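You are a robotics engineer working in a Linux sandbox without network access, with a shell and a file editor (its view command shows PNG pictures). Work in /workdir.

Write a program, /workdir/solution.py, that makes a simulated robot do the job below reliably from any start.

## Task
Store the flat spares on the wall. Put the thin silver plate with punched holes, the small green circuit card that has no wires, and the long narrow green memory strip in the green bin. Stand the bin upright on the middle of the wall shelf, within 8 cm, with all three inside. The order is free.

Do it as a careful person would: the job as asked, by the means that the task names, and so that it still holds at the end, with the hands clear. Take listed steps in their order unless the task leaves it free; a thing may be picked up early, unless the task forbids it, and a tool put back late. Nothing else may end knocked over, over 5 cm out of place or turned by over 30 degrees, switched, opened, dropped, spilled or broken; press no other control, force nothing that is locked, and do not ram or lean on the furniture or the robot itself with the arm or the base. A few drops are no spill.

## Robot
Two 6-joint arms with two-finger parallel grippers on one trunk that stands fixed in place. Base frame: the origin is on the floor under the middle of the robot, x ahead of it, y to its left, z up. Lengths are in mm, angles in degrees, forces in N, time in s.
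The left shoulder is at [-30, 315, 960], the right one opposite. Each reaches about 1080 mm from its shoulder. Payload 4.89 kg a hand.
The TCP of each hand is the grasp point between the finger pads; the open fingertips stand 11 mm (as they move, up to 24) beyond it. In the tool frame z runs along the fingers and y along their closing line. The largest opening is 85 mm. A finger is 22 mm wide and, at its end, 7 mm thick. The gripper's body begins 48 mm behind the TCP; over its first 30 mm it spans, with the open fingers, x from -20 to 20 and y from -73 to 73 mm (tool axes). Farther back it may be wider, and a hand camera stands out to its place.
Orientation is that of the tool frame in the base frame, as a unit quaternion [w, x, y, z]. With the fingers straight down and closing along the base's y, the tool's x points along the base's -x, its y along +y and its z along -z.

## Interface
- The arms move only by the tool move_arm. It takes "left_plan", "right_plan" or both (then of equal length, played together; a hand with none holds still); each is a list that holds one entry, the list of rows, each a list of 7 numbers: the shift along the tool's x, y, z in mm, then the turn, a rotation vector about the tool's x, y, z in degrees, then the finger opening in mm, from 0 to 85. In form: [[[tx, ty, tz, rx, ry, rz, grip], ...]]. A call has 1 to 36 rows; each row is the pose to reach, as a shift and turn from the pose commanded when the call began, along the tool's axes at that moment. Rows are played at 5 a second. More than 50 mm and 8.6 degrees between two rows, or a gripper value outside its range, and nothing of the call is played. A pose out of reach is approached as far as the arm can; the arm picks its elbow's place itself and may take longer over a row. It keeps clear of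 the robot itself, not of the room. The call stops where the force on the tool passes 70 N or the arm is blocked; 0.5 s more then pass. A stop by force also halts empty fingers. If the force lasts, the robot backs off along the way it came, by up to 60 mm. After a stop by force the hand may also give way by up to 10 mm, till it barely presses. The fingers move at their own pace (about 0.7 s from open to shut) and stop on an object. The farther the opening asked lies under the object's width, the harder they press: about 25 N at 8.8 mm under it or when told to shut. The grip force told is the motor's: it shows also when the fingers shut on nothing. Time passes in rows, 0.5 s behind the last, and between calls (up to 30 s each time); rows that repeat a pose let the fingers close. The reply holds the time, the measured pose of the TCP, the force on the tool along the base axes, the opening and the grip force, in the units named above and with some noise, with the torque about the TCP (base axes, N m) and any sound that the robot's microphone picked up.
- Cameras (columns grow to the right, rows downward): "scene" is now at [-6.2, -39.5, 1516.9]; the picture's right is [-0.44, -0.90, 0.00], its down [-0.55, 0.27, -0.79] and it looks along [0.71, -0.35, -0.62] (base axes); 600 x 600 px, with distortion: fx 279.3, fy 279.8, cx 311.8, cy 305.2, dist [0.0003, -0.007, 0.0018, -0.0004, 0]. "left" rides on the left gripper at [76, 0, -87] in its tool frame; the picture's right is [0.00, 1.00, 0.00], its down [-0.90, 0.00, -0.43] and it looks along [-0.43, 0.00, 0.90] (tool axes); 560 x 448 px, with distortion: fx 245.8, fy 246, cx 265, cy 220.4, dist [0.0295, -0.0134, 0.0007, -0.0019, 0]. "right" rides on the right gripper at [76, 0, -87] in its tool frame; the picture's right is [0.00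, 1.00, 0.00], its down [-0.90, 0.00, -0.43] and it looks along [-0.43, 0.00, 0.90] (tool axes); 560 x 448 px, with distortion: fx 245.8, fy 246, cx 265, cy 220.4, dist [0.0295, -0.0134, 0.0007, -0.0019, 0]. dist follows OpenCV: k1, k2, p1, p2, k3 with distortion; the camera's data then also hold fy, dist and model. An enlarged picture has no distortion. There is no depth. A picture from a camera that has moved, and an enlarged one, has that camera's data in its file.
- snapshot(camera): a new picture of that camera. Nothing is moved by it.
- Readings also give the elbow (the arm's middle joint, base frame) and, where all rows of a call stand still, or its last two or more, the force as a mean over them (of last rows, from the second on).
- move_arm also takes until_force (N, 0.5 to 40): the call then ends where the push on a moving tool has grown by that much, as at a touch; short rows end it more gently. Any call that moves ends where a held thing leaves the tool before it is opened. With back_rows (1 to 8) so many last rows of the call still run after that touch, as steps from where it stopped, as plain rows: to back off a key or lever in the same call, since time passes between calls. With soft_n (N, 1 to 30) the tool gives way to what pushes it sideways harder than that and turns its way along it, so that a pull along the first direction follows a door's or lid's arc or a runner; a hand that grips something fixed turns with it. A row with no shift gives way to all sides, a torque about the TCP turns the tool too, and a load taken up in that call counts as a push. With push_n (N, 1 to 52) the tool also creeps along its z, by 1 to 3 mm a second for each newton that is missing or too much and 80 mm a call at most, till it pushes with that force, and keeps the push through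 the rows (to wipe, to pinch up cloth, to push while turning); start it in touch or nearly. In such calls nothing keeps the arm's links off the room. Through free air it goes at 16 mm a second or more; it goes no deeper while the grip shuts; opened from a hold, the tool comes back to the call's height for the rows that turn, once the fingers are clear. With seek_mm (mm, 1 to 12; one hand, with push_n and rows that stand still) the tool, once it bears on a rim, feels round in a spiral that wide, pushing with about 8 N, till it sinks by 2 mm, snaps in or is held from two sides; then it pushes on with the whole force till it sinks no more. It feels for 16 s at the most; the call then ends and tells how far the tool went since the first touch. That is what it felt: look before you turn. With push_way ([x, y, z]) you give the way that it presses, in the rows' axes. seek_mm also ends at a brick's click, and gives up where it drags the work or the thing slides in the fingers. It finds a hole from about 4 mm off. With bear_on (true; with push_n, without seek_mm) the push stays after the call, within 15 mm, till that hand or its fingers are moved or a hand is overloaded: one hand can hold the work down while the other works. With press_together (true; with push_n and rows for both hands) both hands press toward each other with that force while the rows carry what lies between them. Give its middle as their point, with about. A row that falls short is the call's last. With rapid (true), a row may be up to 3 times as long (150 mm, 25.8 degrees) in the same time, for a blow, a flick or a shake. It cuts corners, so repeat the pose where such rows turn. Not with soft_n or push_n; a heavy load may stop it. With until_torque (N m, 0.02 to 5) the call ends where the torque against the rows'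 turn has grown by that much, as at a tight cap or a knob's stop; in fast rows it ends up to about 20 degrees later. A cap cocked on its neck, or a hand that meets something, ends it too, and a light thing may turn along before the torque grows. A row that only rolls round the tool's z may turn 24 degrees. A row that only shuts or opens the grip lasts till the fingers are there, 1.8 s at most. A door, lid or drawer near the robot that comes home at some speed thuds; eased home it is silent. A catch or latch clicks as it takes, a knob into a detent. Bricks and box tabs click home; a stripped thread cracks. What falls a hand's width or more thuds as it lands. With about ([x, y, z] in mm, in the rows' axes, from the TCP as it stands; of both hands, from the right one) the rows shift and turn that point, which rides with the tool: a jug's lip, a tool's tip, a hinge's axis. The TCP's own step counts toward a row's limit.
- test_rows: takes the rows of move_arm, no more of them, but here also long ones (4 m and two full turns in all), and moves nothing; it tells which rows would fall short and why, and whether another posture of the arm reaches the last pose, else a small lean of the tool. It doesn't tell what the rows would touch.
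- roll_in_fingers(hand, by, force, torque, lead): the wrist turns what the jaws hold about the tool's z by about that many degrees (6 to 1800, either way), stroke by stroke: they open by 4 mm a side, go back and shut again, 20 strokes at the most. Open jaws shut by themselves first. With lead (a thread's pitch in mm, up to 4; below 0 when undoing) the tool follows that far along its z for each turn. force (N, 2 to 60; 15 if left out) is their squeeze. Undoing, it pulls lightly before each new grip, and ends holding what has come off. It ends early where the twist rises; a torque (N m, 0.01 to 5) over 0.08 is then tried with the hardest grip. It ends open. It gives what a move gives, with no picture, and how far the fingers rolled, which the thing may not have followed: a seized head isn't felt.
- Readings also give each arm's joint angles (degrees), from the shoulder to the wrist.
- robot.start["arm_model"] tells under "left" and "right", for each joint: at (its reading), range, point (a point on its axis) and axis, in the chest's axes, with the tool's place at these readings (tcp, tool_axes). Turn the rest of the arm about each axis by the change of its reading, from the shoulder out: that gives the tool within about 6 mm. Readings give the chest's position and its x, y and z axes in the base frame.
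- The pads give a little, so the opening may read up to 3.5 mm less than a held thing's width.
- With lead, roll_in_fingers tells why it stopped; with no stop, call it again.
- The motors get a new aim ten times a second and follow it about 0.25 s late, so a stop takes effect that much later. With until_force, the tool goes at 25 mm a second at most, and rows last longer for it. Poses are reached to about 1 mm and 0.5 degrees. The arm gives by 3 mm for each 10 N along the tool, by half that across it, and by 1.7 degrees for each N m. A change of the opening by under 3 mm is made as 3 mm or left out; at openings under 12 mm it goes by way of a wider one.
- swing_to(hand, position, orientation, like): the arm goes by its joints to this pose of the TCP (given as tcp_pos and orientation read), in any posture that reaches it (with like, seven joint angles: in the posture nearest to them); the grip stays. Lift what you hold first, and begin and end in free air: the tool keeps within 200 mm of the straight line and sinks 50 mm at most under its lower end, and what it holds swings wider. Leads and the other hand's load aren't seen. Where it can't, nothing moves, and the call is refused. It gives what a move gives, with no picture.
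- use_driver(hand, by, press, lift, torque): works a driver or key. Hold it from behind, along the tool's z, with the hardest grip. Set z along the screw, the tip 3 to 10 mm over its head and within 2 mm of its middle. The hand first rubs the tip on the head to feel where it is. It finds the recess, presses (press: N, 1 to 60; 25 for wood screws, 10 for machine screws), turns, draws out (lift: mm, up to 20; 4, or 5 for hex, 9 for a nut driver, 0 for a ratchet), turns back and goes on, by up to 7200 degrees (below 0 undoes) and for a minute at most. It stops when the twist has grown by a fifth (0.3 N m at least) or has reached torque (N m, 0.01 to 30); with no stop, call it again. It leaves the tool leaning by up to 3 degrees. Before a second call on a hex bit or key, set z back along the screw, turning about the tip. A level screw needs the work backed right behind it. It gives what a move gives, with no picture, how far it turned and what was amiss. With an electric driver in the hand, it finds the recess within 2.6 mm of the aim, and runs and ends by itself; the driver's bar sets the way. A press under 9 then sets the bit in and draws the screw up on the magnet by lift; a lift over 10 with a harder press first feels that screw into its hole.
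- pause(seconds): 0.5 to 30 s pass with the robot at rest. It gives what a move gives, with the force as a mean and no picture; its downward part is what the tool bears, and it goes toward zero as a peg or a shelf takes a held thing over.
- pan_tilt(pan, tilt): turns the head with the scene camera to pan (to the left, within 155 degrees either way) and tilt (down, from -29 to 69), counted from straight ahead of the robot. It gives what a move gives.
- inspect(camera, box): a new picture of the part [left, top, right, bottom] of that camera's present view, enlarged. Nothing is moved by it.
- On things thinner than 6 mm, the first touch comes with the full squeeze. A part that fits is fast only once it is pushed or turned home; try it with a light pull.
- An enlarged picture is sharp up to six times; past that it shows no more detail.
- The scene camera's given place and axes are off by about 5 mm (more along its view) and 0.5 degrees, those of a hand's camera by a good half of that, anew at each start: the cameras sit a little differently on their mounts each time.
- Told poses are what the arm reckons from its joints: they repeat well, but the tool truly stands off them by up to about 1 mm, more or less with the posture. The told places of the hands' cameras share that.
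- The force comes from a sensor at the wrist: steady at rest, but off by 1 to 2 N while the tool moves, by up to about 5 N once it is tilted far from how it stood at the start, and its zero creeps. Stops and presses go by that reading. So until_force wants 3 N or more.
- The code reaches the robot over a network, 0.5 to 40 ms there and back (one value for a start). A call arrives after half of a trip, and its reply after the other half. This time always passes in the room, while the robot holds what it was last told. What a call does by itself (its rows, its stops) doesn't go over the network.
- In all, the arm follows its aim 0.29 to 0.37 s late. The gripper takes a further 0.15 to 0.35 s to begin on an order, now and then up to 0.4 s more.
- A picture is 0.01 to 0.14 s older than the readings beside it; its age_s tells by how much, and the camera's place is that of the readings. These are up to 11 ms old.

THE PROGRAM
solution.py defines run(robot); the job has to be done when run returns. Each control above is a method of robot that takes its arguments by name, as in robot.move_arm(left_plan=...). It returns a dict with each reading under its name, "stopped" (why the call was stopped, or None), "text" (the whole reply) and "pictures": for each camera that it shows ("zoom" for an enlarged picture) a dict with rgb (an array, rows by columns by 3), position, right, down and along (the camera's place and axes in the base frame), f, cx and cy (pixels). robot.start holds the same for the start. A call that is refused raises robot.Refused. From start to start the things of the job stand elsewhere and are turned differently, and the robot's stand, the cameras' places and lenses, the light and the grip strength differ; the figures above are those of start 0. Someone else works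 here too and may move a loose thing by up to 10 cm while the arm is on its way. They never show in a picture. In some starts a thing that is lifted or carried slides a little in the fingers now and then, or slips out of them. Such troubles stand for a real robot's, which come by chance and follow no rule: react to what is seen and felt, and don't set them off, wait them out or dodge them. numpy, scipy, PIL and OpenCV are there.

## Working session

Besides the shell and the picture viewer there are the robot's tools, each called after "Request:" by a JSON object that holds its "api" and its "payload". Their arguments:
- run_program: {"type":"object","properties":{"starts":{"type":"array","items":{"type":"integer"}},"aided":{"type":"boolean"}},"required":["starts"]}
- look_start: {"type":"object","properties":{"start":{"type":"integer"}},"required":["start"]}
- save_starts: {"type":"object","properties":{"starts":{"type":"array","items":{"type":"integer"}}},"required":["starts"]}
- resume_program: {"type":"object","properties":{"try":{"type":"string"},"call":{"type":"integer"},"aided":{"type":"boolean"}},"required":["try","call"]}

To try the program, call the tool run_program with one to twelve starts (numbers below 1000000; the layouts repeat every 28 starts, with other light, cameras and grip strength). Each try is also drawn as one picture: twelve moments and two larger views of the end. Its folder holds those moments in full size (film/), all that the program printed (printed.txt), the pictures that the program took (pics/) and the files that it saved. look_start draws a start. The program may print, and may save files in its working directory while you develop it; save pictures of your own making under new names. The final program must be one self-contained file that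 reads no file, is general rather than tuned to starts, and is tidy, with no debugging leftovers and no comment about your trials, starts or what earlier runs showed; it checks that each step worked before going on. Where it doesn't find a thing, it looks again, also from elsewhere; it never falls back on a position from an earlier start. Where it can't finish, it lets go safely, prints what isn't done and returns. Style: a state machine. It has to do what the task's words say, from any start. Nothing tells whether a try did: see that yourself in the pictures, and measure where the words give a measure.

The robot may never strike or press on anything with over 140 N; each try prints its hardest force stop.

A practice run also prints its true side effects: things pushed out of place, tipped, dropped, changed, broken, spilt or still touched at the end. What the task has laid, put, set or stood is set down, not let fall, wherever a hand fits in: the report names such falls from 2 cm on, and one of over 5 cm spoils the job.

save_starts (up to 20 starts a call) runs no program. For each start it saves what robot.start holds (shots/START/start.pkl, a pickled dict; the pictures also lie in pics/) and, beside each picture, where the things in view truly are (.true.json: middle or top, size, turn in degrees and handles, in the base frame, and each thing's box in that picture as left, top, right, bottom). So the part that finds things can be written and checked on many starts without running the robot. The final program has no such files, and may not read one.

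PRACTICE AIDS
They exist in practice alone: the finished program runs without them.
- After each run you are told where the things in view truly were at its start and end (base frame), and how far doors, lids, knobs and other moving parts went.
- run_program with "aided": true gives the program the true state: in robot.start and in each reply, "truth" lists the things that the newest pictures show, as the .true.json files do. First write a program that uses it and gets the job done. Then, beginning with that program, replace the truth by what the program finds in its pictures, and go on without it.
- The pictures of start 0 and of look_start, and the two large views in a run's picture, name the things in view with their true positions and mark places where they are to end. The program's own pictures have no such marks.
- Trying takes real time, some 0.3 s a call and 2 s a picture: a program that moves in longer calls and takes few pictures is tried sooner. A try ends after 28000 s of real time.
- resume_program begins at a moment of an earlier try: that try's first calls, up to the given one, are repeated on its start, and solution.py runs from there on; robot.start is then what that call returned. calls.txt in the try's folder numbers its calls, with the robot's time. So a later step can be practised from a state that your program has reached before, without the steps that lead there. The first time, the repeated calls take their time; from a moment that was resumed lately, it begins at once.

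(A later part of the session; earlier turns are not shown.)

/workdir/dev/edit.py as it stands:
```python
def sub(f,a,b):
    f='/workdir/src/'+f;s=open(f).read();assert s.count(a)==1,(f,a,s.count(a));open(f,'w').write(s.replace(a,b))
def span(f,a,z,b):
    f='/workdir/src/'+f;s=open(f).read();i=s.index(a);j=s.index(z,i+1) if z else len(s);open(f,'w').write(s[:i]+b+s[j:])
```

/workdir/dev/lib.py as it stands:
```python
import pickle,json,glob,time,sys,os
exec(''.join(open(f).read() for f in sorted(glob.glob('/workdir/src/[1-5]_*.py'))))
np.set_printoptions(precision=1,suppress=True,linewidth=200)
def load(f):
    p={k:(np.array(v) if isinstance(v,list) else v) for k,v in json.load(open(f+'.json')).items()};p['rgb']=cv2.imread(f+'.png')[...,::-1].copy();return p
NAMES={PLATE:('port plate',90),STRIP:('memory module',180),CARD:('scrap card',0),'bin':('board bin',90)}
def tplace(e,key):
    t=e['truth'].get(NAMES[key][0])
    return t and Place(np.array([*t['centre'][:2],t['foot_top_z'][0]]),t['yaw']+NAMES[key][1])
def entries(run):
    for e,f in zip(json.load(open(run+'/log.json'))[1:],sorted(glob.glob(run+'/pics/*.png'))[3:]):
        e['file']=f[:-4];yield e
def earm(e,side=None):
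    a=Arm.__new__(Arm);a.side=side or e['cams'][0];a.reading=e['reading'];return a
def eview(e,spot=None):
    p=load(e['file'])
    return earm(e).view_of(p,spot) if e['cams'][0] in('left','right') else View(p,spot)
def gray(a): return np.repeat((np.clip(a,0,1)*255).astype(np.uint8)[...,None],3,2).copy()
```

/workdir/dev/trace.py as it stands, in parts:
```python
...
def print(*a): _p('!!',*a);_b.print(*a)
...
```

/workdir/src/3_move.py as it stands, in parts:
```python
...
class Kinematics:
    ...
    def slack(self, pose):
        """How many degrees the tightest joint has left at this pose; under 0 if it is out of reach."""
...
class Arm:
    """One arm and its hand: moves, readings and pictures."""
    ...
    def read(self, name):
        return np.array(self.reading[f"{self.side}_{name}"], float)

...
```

View /tmp/m.png

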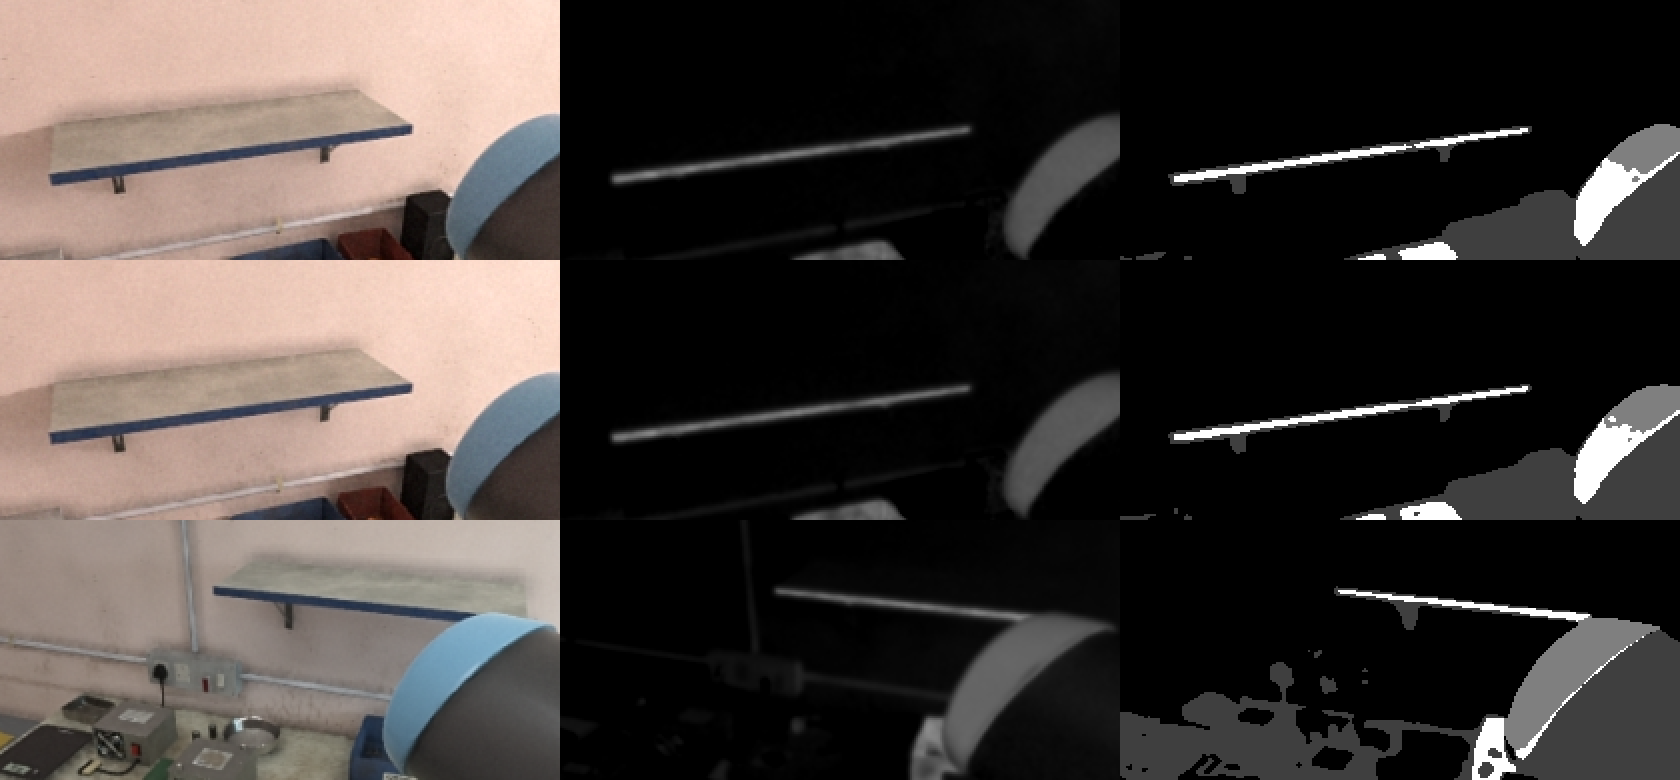

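```bash
cd /workdir && sed -n 26,34p runs/015_start0/trace.txt | cut -c1-220; grep -n "^ *1[0-2][ .:]" runs/015_start0/calls.txt | cut -c1-900; cat > /tmp/a.py <<'E'
exec(open('/workdir/dev/lib.py').read())
for s in (0,1,2,12,17): 
    st=pickle.load(open(f'/workdir/shots/{s}/start.pkl','rb'));print(st['head pan, tilt'],st['left_tcp_pos'],st['right_tcp_pos'])
print(st['arm_model']['right']['range'],st['arm_model']['right']['at'])
class R: start=st
a=Arm(R,'right');print(vars(a.kinematics))
for e in json.load(open('/workdir/runs/015_start0/log.json'))[4:]:
    a.reading=e['reading'];print(a.pose,round(a.kinematics.slack(a.pose),1),e['reading']['right_joint angles'])
E
python3 /tmp/a.py
```

```text
    find_edge  [567.4, -177.5, 773.1] yaw -135.5 score 0.11 spots -320..-85 (48)
== approach_part silver plate cpu 8
     test r right hand would fall short: row 3, 4, 5, 6, 7 (row 3: joint 3 at its end (1 is at the shoulder); short by 46.0 mm and 16.0 degrees; another posture o
     test r right hand would fall short: row 3, 4, 5, 6, 7, 8, 9 (row 3: joint 3 at its end (1 is at the shoulder); short by 46.0 mm and 16.0 degrees; another pos
     test r right hand would fall short: row 3, 4, 5, 6 (row 3: joint 3 at its end (1 is at the shoulder); short by 46.0 mm and 16.0 degrees; another posture of t
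     test r right hand would fall short: row 3, 4, 5, 6 (row 3: joint 3 at its end (1 is at the shoulder); short by 46.0 mm and 16.0 degrees; another posture of t
     test r right hand would fall short: row 3, 4, 5, 6, 7 (row 3: joint 3 at its end (1 is at the shoulder); short by 46.0 mm and 16.0 degrees; another posture o
     test r right hand would fall short: row 3, 4, 5, 6, 7, 8, 9, 10, 11, 12 (row 3: joint 3 at its end (1 is at the shoulder); short by 46.0 mm and 16.0 degrees;
     test r right hand would fall short: row 3, 4, 5, 6 (row 3: joint 3 at its end (1 is at the shoulder); short by 46.0 mm and 16.0 degrees; another posture of t
10:10 22.0 s test_rows
11:11 22.0 s test_rows
12:12 22.0 s test_rows
[-26.3, 38.1] [386.2, -37.2, 1390.7] [300.1, -367.6, 1368.2]
[-13.9, 42.1] [387.2, 25.9, 1367.9] [339.8, -331.5, 1367.4]
[-18.4, 41.5] [386.8, -30.2, 1367.6] [284.5, -379.3, 1403.8]
[-15.0, 42.0] [387.7, 18.4, 1367.5] [306.5, -362.3, 1422.4]
[-1.2, 44.2] [377.8, 88.8, 1406.8] [329.1, -206.6, 1367.9]
[[-170.0, 170.0], [-95.0, 112.0], [0.0, 0.0], [2.0, 164.0], [-66.0, 273.0], [-170.0, 170.0], [-175.0, 175.0]] [15.47, -13.17, 0.0, 66.13, 53.0, 89.98, 15.5]
{'base': array([  60. , -420.1,  960. ]), 'upper_arm': np.float64(444.71947337619474), 'forearm': np.float64(392.02558910075015), 'side_step': np.float64(134.05567000000002), 'wrist': np.float64(141.3713549485892), 'hand': np.float64(142.00007042251775)}
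Pose(at=array([ 659.6,  -59.5, 1022.6]), yaw=-60.22368931536373, lean=24.585911486318164) 45.1 [11.8, 29.2, 0.0, 71.7, 93.0, 66.7, 70.5]
Pose(at=array([814.9, -58.8, 933.1]), yaw=-58.12225310210621, lean=10.115872597819367) 47.0 [13.6, 53.5, 0.0, 41.8, 92.1, 80.4, 71.4]
Pose(at=array([859.3, -56. , 921.2]), yaw=-58.26000951160691, lean=10.008660391973072) 36.2 [13.1, 64.7, 0.0, 21.8, 83.1, 80.6, 71.1]
Pose(at=array([ 722.1, -346.7, 1041.2]), yaw=-60.17858819516043, lean=24.863482175770745) 44.2 [-12.1, 30.2, 0.0, 65.3, 78.4, 71.6, 45.2]
Pose(at=array([ 676.1,  -29.6, 1010.6]), yaw=-59.955099772314426, lean=25.192228564480857) 47.9 [13.8, 33.8, 0.0, 66.5, 92.6, 66.0, 72.2]
Pose(at=array([894.6, -56.1, 920.9]), yaw=-88.29810127262665, lean=9.977085895661553) 30.7 [12.5, 68.6, 0.0, 15.3, 85.9, 80.2, 100.9]
```

```bash
cd /workdir && cat > /tmp/a.py <<'E'
exec(open('/workdir/dev/lib.py').read())
st=pickle.load(open(f'/workdir/shots/0/start.pkl','rb'))
for s in('left','right'):
    m=st['arm_model'][s];print(np.array(m['point']),np.round(m['axis'],2).tolist(),m['tcp'],m['range'])
E
python3 /tmp/a.py; grep -n -A12 "^class Kinematics" /tmp/src_v1/3_move.py
```

```text
[[ 60.  420.    0. ]
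 [-30.  315.4   0. ]
 [-30.  315.4   0. ]
 [191.3 297.7 385.3]
 [393.5 123.8 672.6]
 [310.6  27.5 672.6]
 [386.4 -37.6 572.6]] [[0.0, 0.0, -1.0], [0.65, 0.76, 0.0], [0.0, 0.0, 0.0], [0.65, 0.76, 0.0], [-0.65, -0.76, 0.0], [0.76, -0.65, -0.0], [0.0, -0.0, 1.0]] [386.3, -37.5, 430.5] [[-170.0, 170.0], [-95.0, 112.0], [0.0, 0.0], [2.0, 164.0], [-66.0, 273.0], [-170.0, 170.0], [-175.0, 175.0]]
[[  60.  -420.     0. ]
 [ 108.8 -290.9    0. ]
 [ 108.8 -290.9    0. ]
 [-108.1 -348.9  383.9]
 [ 161.1 -450.8  649.9]
 [ 206.  -332.   649.9]
 [ 299.7 -367.6  550.2]] [[0.0, 0.0, 1.0], [0.35, 0.94, 0.0], [0.0, 0.0, 0.0], [0.35, 0.94, 0.0], [-0.35, -0.94, 0.0], [-0.94, 0.35, -0.0], [0.0, -0.0, -1.0]] [300.0, -367.9, 408.1] [[-170.0, 170.0], [-95.0, 112.0], [0.0, 0.0], [2.0, 164.0], [-66.0, 273.0], [-170.0, 170.0], [-175.0, 175.0]]
88:class Kinematics:
89-    """Closed-form joint angles of one arm, elbow up and wrist outward."""
90-
91-    def __init__(self, model, chest):
92-        base, shoulder, _, elbow, wrist1, wrist2, wrist3 = np.array(model["point"], float)
93-        across = np.array(model["axis"][1], float)
94-        self.base = base + chest
95-        self.upper_arm = np.linalg.norm(elbow - shoulder)
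96-        self.forearm = np.linalg.norm(np.cross(wrist1 - elbow, across))
97-        self.side_step = (wrist3 - base) @ across
98-        self.wrist = np.linalg.norm(wrist3 - wrist2)
99-        self.hand = np.linalg.norm(np.array(model["tcp"]) - wrist3)
100-
```

```bash
cd /workdir && python3 - <<'E'
exec(open('/workdir/dev/edit.py').read())
M='3_move.py'
sub(M,'''        across = np.array(model["axis"][1], float)
''','''        across, along_tool = np.array(model["axis"], float)[[1, 6]]
''')
sub(M,'''np.linalg.norm(wrist3 - wrist2)
        self.hand = np.linalg.norm(np.array(model["tcp"]) - wrist3)''','''np.linalg.norm(np.cross(wrist3 - wrist2, along_tool))
        self.hand = abs((np.array(model["tcp"]) - wrist2) @ along_tool)''')
E
cat > /tmp/a.py <<'E'
import glob
s=open('/workdir/dev/lib.py').read().replace("src/[1-5]_*.py'))))","src/[1-5]_*.py'))).replace('return float(min(elbow','return swing,elbow,roll,radius,float(min(elbow'))")
exec(s)
D=[]
for run in glob.glob('/workdir/runs/015_*'):
    class R: start=pickle.load(open(f'/workdir/shots/{run.split("start")[1]}/start.pkl','rb'))
    for side in('left','right'):
        a=Arm(R,side)
        for e in json.load(open(run+'/log.json')):
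            a.reading=e['reading'];j=e['reading'][side+'_joint angles'];k=a.kinematics.slack(a.pose)
            D.append([abs(k[0])-abs(j[0]),k[1]-j[3],abs(k[2])-abs(j[6]),k[3],k[4],*j])
D=np.array(D);print(D.min(0));print(D.max(0))
E
python3 /tmp/a.py; python3 dev/t_plan.py 0
```

```text
[  -0.3    1.3   -0.3  228.2   -2.2  -85.4  -25.4    0.    15.3   40.8   60.7 -154.3]
[  0.2  13.9   0.3 895.7  48.6  55.9  68.6   0.  146.3 181.4 125.1 109.1]
0 | plate shift l c10 l-15 d78 >r l0 0.7s | strip shift r c11 l25 d115 >r l0 0.6s |  card grip r c12 l30 0.0s | bin r c1 l-35
1 | plate shift r c5 l25 d99 >r l0 0.6s | strip shift r c21 l25 d21 >r l20 0.6s |  card grip r c8 l20 0.0s | bin r c1 l-40
2 | plate shift l c8 l25 d154 >l l0 0.6s | strip shift r c11 l25 d84 >r l0 0.5s |  card grip r c4 l10 0.0s | bin r c0 l-35
3 | plate shift l c12 l25 d220 >l l0 0.6s | strip shift r c14 l25 d245 >r l0 0.5s |  card grip r c4 l10 0.0s | bin r c1 l-40
4 | plate shift l c9 l25 d121 >l l0 0.6s | strip shift r c20 l25 d87 >r l20 0.6s |  card grip r c5 l10 0.0s | bin r c1 l-40
5 | plate shift r c8 l25 d79 >r l0 0.6s | strip shift r c13 l25 d106 >r l20 0.5s |  card SLIDE r c8 l45 0.2s | bin r c1 l-40
6 | plate shift l c8 l25 d141 >r l0 0.6s | strip shift r c12 l25 d208 >r l0 0.5s |  card grip l c4 l10 0.0s | bin r c1 l-40
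7 | plate shift r c8 l25 d140 >r l0 0.6s | strip shift r c16 l25 d302 >r l0 0.5s |  card grip l c4 l0 0.0s | bin r c1 l-40
8 | plate shift r c12 l15 d185 >r l0 0.6s | strip shift r c12 l25 d101 >r l0 0.6s |  card grip r c5 l10 0.0s | bin r c1 l-35
9 | plate shift l c10 l25 d109 >r l0 0.6s | strip shift r c16 l25 d313 >r l0 0.6s |  card grip r c4 l0 0.0s | bin r c1 l-35
10 | plate shift l c8 l25 d125 >l l0 0.6s | strip shift r c18 l25 d301 >r l0 0.7s |  card grip r c7 l10 0.0s | bin r c1 l-40
11 | plate shift r c17 l15 d139 >r l0 0.6s | strip shift r c16 l35 d250 >r l0 0.6s |  card grip r c4 l10 0.0s | bin r c1 l-35
12 | plate shift l c10 l25 d202 >r l0 0.6s | strip SLIDE r c7 l45 2.8s |  card grip r c2 l0 0.0s | bin r c0 l-35
13 | plate shift l c8 l25 d105 >r l0 0.5s | strip SLIDE l c6 l45 1.5s |  card grip r c6 l10 0.0s | bin r c0 l-35
14 | plate shift l c6 l25 d150 >r l0 0.5s | strip shift r c14 l25 d284 >r l0 0.5s |  card grip r c2 l10 0.0s | bin r c0 l-35
15 | plate shift l c8 l25 d134 >r l0 0.5s | strip SLIDE r c8 l45 1.3s |  card grip r c3 l10 0.0s | bin r c0 l-35
16 | plate shift l c9 l25 d128 >l l0 0.6s | strip shift r c14 l25 d276 >r l0 0.5s |  card grip r c12 l30 0.0s | bin r c0 l-35
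17 | plate shift l c7 l25 d56 >r l0 0.6s | strip shift r c13 l25 d254 >r l0 0.5s |  card grip r c2 l0 0.0s | bin r c0 l-35
18 | plate shift l c10 l25 d151 >r l0 0.5s | strip shift r c29 l25 d372 >r l0 0.5s |  card grip r c14 l30 0.0s | bin r c0 l-35
19 | plate shift r c9 l25 d174 >l l0 0.6s | strip shift r c18 l25 d178 >r l20 0.5s |  card grip r c2 l10 0.0s | bin r c1 l-40
20 | plate shift l c5 l25 d107 >r l0 0.6s | strip shift r c14 l25 d289 >r l0 0.5s |  card grip r c3 l0 0.0s | bin r c1 l-40
21 | plate shift r c7 l25 d114 >r l0 0.6s | strip shift r c12 l25 d177 >r l0 0.5s |  card grip r c8 l20 0.0s | bin r c1 l-40
22 | plate shift r c8 l25 d141 >r l0 0.6s | strip shift r c15 l25 d273 >r l0 0.5s |  card grip r c10 l30 0.0s | bin r c0 l-35
23 | plate shift l c10 l25 d131 >r l0 0.6s | strip shift r c12 l25 d223 >r l0 0.5s |  card grip r c1 l10 0.0s | bin r c1 l-40
24 | plate shift r c6 l25 d58 >r l0 0.6s | strip shift r c14 l25 d361 >r l0 0.6s |  card grip r c5 l0 0.0s | bin r c1 l-35
25 | plate shift l c10 l25 d219 >l l0 0.6s | strip shift r c28 l35 d330 >r l0 0.5s |  card grip r c3 l10 0.0s | bin r c0 l-35
26 | plate shift r c7 l25 d120 >r l0 0.6s | strip shift r c14 l25 d308 >r l0 0.5s |  card grip r c3 l0 0.0s | bin r c0 l-35
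27 | plate shift l c7 l25 d172 >l l0 0.6s | strip SLIDE l c6 l10 1.4s |  card grip r c4 l10 0.0s | bin r c0 l-35
```

```bash
cd /workdir && python3 - <<'E'
exec(open('/workdir/dev/edit.py').read())
sub('3_move.py','np.linalg.norm(elbow - shoulder)','np.linalg.norm(np.cross(elbow - shoulder, across))')
E
python3 /tmp/a.py; python3 dev/t_plan.py 0 | sed 's/ [0-9.]*s / /g'
```

```text
[  -0.3   -0.3   -0.3  228.2   -4.8  -85.4  -25.4    0.    15.3   40.8   60.7 -154.3]
[  0.2   0.7   0.3 895.7  48.6  55.9  68.6   0.  146.3 181.4 125.1 109.1]
0 | plate shift l c10 l-15 d78 >r l0 | strip shift r c11 l25 d115 >r l0 |  card grip r c11 l30 | bin r c2 l-40
1 | plate shift r c5 l25 d99 >r l0 | strip shift r c20 l25 d21 >r l20 |  card grip r c8 l20 | bin r c2 l-45
2 | plate shift l c8 l25 d154 >l l0 | strip shift r c11 l25 d84 >r l0 |  card grip r c4 l10 | bin r c0 l-35
3 | plate shift l c12 l25 d220 >l l0 | strip shift r c14 l25 d245 >r l0 |  card grip r c4 l10 | bin r c2 l-45
4 | plate shift l c9 l25 d121 >l l0 | strip shift r c19 l25 d87 >r l20 |  card grip r c5 l10 | bin r c2 l-45
5 | plate shift r c8 l25 d79 >r l0 | strip shift r c12 l25 d155 >r l10 |  card SLIDE r c8 l45 | bin r c2 l-45
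6 | plate shift l c8 l25 d141 >r l0 | strip shift r c12 l25 d208 >r l0 |  card grip l c4 l10 | bin r c2 l-45
7 | plate shift r c8 l25 d140 >r l0 | strip shift r c16 l25 d302 >r l0 |  card grip r c4 l0 | bin r c2 l-45
8 | plate shift r c14 l25 d185 >r l0 | strip shift r c12 l25 d101 >r l0 |  card grip r c5 l10 | bin r c2 l-40
9 | plate shift r c10 l15 d109 >r l0 | strip shift r c15 l25 d313 >r l0 |  card grip r c4 l0 | bin r c2 l-40
10 | plate shift l c8 l25 d125 >l l0 | strip shift r c18 l25 d301 >r l0 |  card grip r c6 l10 | bin r c2 l-45
11 | plate shift r c14 l-15 d139 >r l0 | strip shift r c16 l35 d250 >r l0 |  card grip r c4 l10 | bin r c2 l-40
12 | plate shift l c10 l25 d202 >r l0 | strip shift r c28 l25 d255 >r l20 |  card grip r c2 l0 | bin r c1 l-40
13 | plate shift l c8 l25 d105 >r l0 | strip shift r c31 l25 d281 >r l20 |  card grip r c5 l10 | bin r c1 l-40
14 | plate shift l c6 l25 d150 >r l0 | strip shift r c14 l25 d284 >r l0 |  card grip r c2 l10 | bin r c1 l-40
15 | plate shift l c8 l25 d134 >r l0 | strip SLIDE r c8 l45 |  card grip r c3 l10 | bin r c1 l-40
16 | plate shift l c9 l25 d128 >l l0 | strip shift r c14 l25 d276 >r l0 |  card grip r c10 l30 | bin r c0 l-35
17 | plate shift l c7 l25 d56 >r l0 | strip shift r c13 l25 d254 >r l0 |  card grip r c2 l0 | bin r c1 l-40
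18 | plate shift l c10 l25 d151 >r l0 | strip shift r c26 l25 d372 >r l0 |  card grip r c13 l30 | bin r c1 l-40
19 | plate shift r c9 l25 d174 >l l0 | strip shift r c16 l25 d226 >r l10 |  card grip r c2 l10 | bin r c2 l-45
20 | plate shift l c5 l25 d107 >r l0 | strip shift r c14 l25 d241 >r l10 |  card grip r c3 l0 | bin r c2 l-45
21 | plate shift r c7 l25 d114 >r l0 | strip shift r c12 l25 d177 >r l0 |  card grip r c8 l20 | bin r c2 l-45
22 | plate shift r c8 l25 d141 >r l0 | strip shift r c15 l25 d273 >r l0 |  card grip r c10 l20 | bin r c1 l-40
23 | plate shift l c10 l25 d131 >r l0 | strip shift r c12 l25 d223 >r l0 |  card grip r c1 l10 | bin r c2 l-45
24 | plate shift r c6 l25 d58 >r l0 | strip shift r c14 l25 d351 >r l0 |  card grip r c5 l0 | bin r c2 l-40
25 | plate shift l c10 l25 d219 >l l0 | strip shift r c25 l35 d334 >r l0 |  card grip r c3 l10 | bin r c1 l-40
26 | plate shift r c7 l25 d120 >r l0 | strip shift r c14 l25 d308 >r l0 |  card grip r c3 l0 | bin r c1 l-40
27 | plate shift l c7 l25 d172 >l l0 | strip SLIDE l c6 l10 |  card grip r c4 l10 | bin r c1 l-40
```

```bash
cd /workdir && grep -v '^     test' runs/015_start16/trace.txt | awk '/^==/{p=($2~/grip_|carry_|lay_|stand_/)} p||/identify/' | cut -c1-250
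```

```text
    identify silver plate [380.6, -20.3, 758.4] yaw 245.9 score 0.88 ERR [0.6, -1.3, -1.6] -0.1 tilt 0
    identify silver plate [251.2, -48.3, 763.9] yaw 180.2 score 0.87 ERR [-2.8, -1.3, 3.9] 0.2 tilt 0
== grip_part silver plate cpu 9
     24 t51.0 l n2 [212.0, -48.7, 919.8] F[0.4, 0.4, 0.0] w61.2/0.0
     25 t57.9 l n9 [214.0, -48.1, 768.2] F[0.1, -0.3, 0.0] w61.2/0.1
     26 t60.2 l n3 [214.0, -48.1, 768.3] F[0.1, -0.3, 0.3] w47.5/14.6
== carry_part silver plate cpu 9
     27 t64.5 l n18 [291.9, -49.1, 996.1] F[0.5, 0.6, -0.2] w47.5/14.2
     29 t67.7 l n13 [387.0, -179.4, 997.4] F[-0.5, 1.3, -0.6] w47.5/14.5
     30 snapshot #7
    fit_bin  [381.6, -226.1, 759.6] yaw 90.0 score 0.93 ERR [1.6, -6.1, -0.4] 0.0 tilt 0
== lay_part silver plate cpu 9
     31 t68.9 l n2 [381.8, -186.0, 997.6] F[0.5, 0.7, 0.0] w47.5/14.1
     32 t78.9 l n23 [382.3, -185.9, 786.4] F[-0.1, 1.0, 1.4] w47.5/14.7 stopped in row 18 (left hand): touch 
     33 t80.0 l n2 [382.3, -186.0, 787.2] F[-0.1, 0.1, -0.4] w47.5/13.9
     34 t81.6 l n3 [382.3, -186.1, 787.2] F[0.1, 0.0, -0.3] w54.0/0.0
     35 t83.7 l n7 [381.8, -185.8, 919.2] F[0.0, -0.4, -0.3] w54.0/0.1
    identify memory strip [455.6, -475.1, 758.1] yaw 483.4 score 0.88 ERR [0.6, -0.1, -1.9] 0.4 tilt 0
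    identify memory strip [425.3, -749.9, 758.7] yaw 89.7 score 0.86 ERR [0.3, 0.1, -1.3] -0.3 tilt 0
== grip_part memory strip cpu 12
     83 t133.0 r n2 [425.1, -788.4, 919.2] F[0.1, -0.7, 0.8] w43.2/0.0
     84 t139.8 r n9 [425.5, -788.1, 770.9] F[0.7, -0.1, 0.3] w43.2/0.0
     85 t141.6 r n3 [425.5, -788.1, 771.0] F[0.5, 0.2, 0.3] w30.0/13.6
== carry_part memory strip cpu 12
     86 t144.3 r n17 [424.8, -710.1, 877.2] F[0.0, -0.9, -0.1] w24.8/0.1 stopped in row 11 (right hand): the held thing left the tool; the commanded
!! The memory strip slipped out of the fingers.
    identify memory strip [426.2, -685.1, 757.8] yaw 88.3 score 0.88 ERR [2.2, -0.1, -2.2] 0.3 tilt 0
    identify memory strip [426.3, -740.0, 757.0] yaw 88.2 score 0.86 ERR [0.3, 2.0, -3.0] 0.2 tilt 0
== grip_part memory strip cpu 16
     130 t200.7 r n2 [424.8, -790.0, 919.5] F[-0.2, -0.7, 0.6] w43.2/0.2
     131 t207.5 r n9 [425.7, -790.0, 770.5] F[-0.2, -0.6, 1.2] w43.2/0.0
     132 t209.4 r n3 [425.7, -790.0, 770.5] F[0.0, -0.7, 1.6] w30.0/13.6
== carry_part memory strip cpu 16
     133 t213.4 r n17 [424.6, -721.7, 996.0] F[0.4, -0.9, 0.5] w30.0/13.5
     135 t218.9 r n24 [381.4, -179.3, 997.0] F[0.3, -0.9, 0.0] w29.5/13.2
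     136 snapshot #19
    fit_bin  [381.8, -222.9, 759.7] yaw 89.9 score 0.94 ERR [1.8, -2.9, -0.3] -0.1 tilt 0
== lay_part memory strip cpu 16
     137 t220.1 r n2 [381.9, -182.8, 997.1] F[0.0, 0.1, 0.1] w29.5/13.8
     138 t229.9 r n24 [382.2, -183.7, 791.5] F[0.6, -0.1, 2.3] w29.5/13.6 stopped in row 17 (right hand): touch
     139 t231.0 r n2 [382.4, -183.7, 792.6] F[0.9, -0.2, 0.2] w29.5/13.5
     140 t232.6 r n3 [382.3, -183.7, 792.6] F[1.0, 0.0, 0.1] w36.0/0.1
     141 t234.6 r n7 [381.6, -183.4, 919.4] F[0.0, 0.2, 0.4] w36.0/0.0
    identify circuit card [272.4, -581.2, 760.3] yaw 381.9 score 0.88 ERR [-0.6, -0.2, 0.3] 0.9 tilt 0
    identify circuit card [333.1, -580.2, 758.3] yaw 381.7 score 0.88 ERR [1.1, -0.2, -1.7] 0.7 tilt 0
== grip_part circuit card cpu 18
     157 t262.4 r n9 [309.3, -589.9, 919.8] F[0.0, 0.9, -0.8] w68.0/0.1
     158 t270.8 r n24 [310.5, -589.9, 780.1] F[-0.2, -0.1, 0.2] w68.0/0.4 stopped in row 22 (right hand): touch
     159 t271.8 r n2 [309.2, -589.4, 787.5] F[-0.3, 0.2, -0.5] w68.0/0.0
     160 t274.3 r n3 [309.2, -589.4, 787.6] F[-0.4, 0.2, -0.5] w40.0/23.5
== carry_part circuit card cpu 18
     161 t275.8 r n10 [310.4, -589.6, 866.1] F[0.2, 0.4, -0.6] w32.8/0.1 stopped in row 5 (right hand): the held thing left the tool; the commanded 
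!! The circuit card slipped out of the fingers.
    identify circuit card [326.2, -580.2, 758.9] yaw 378.5 score 0.87 ERR [-0.8, -0.2, -1.1] 0.5 tilt 0
    identify circuit card [361.5, -579.9, 757.4] yaw 378.6 score 0.89 ERR [0.5, 0.1, -2.6] 0.6 tilt 0
== grip_part circuit card cpu 21
     181 t305.0 r n2 [337.7, -588.5, 919.8] F[-0.3, 0.3, -0.7] w68.5/0.1
     182 t313.3 r n24 [337.8, -587.7, 779.9] F[-0.8, 0.8, 0.5] w68.5/0.3 stopped in row 22 (right hand): touch
     183 t314.4 r n2 [337.8, -587.6, 786.9] F[-0.4, -0.1, -0.1] w68.5/0.0
     184 t316.9 r n3 [337.8, -587.6, 786.9] F[-0.1, -0.1, 0.0] w40.0/23.1
== carry_part circuit card cpu 21
     185 t318.2 r n10 [337.6, -588.0, 862.4] F[-0.9, 0.3, -0.7] w33.2/0.0 stopped in row 5 (right hand): the held thing left the tool; the commanded 
!! The circuit card slipped out of the fingers.
    identify circuit card [361.1, -578.1, 758.0] yaw 378.6 score 0.89 ERR [0.1, -0.1, -2.0] 0.6 tilt 0
== grip_part circuit card cpu 23
     197 t330.7 r n2 [337.5, -586.4, 920.2] F[-0.2, 0.6, -0.1] w68.5/0.1
     198 t339.1 r n24 [337.9, -586.8, 780.2] F[-1.2, 1.0, 0.4] w68.5/0.2 stopped in row 22 (right hand): touch
     199 t340.1 r n2 [337.5, -585.2, 787.6] F[-0.7, 1.0, -0.7] w68.5/0.1
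     200 t342.6 r n3 [337.5, -585.2, 787.7] F[-0.7, 1.0, -0.5] w40.0/23.0
== carry_part circuit card cpu 23
     201 t345.2 r n10 [336.2, -586.6, 947.4] F[0.2, 0.8, -0.5] w40.0/22.9
     203 t348.1 r n11 [382.3, -217.4, 947.9] F[0.0, -0.7, 0.9] w40.0/23.0
     204 snapshot #30
    fit_bin  [381.0, -218.1, 759.7] yaw 89.7 score 0.98 ERR [1.0, 1.9, -0.3] -0.3 tilt 0
== lay_part circuit card cpu 23
     205 t349.2 r n2 [381.6, -217.0, 947.9] F[-0.3, -0.7, 1.0] w40.0/23.0
     206 t356.9 r n24 [381.2, -218.5, 796.5] F[-0.1, 0.3, 1.4] w40.0/23.4 stopped in row 15 (right hand): touch
     207 t358.0 r n2 [381.3, -218.5, 797.4] F[0.0, 0.1, 0.7] w40.0/23.1
     208 t359.4 r n3 [381.3, -218.5, 797.4] F[-0.1, 0.2, 0.4] w46.0/0.0
     209 t361.3 r n6 [380.6, -218.9, 920.3] F[0.4, -0.1, 1.0] w46.0/0.2
    identify silver plate none
    identify memory strip none
== grip_bin  cpu 26
     222 t380.3 r n5 [377.8, -121.8, 821.8] F[0.4, -0.2, 2.4] w32.0/0.2
     223 t382.1 r n3 [377.7, -121.8, 821.9] F[0.5, -1.2, 2.1] w2.8/19.1
== carry_bin  cpu 26
     224 t386.2 r n17 [376.8, -119.5, 1294.9] F[0.9, -0.4, -1.0] w3.2/19.9
     225 t390.0 r n16 [816.1, -130.3, 1295.0] F[1.6, -0.1, -1.0] w3.2/20.0
     226 t392.1 r n3 [845.6, -132.3, 1294.9] F[0.7, -0.7, -1.2] w3.2/19.9
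== stand_bin  cpu 26
     227 t396.4 r n36 [845.6, -131.9, 1266.4] F[1.2, -0.7, -0.3] w2.8/19.6 stopped in row 18 (right hand): touch
     228 t398.2 r n3 [845.5, -131.9, 1266.5] F[1.4, -0.4, 2.2] w32.0/0.0
     229 t400.5 r n8 [788.7, -130.8, 1348.2] F[0.1, -0.9, 1.2] w32.0/0.1
```

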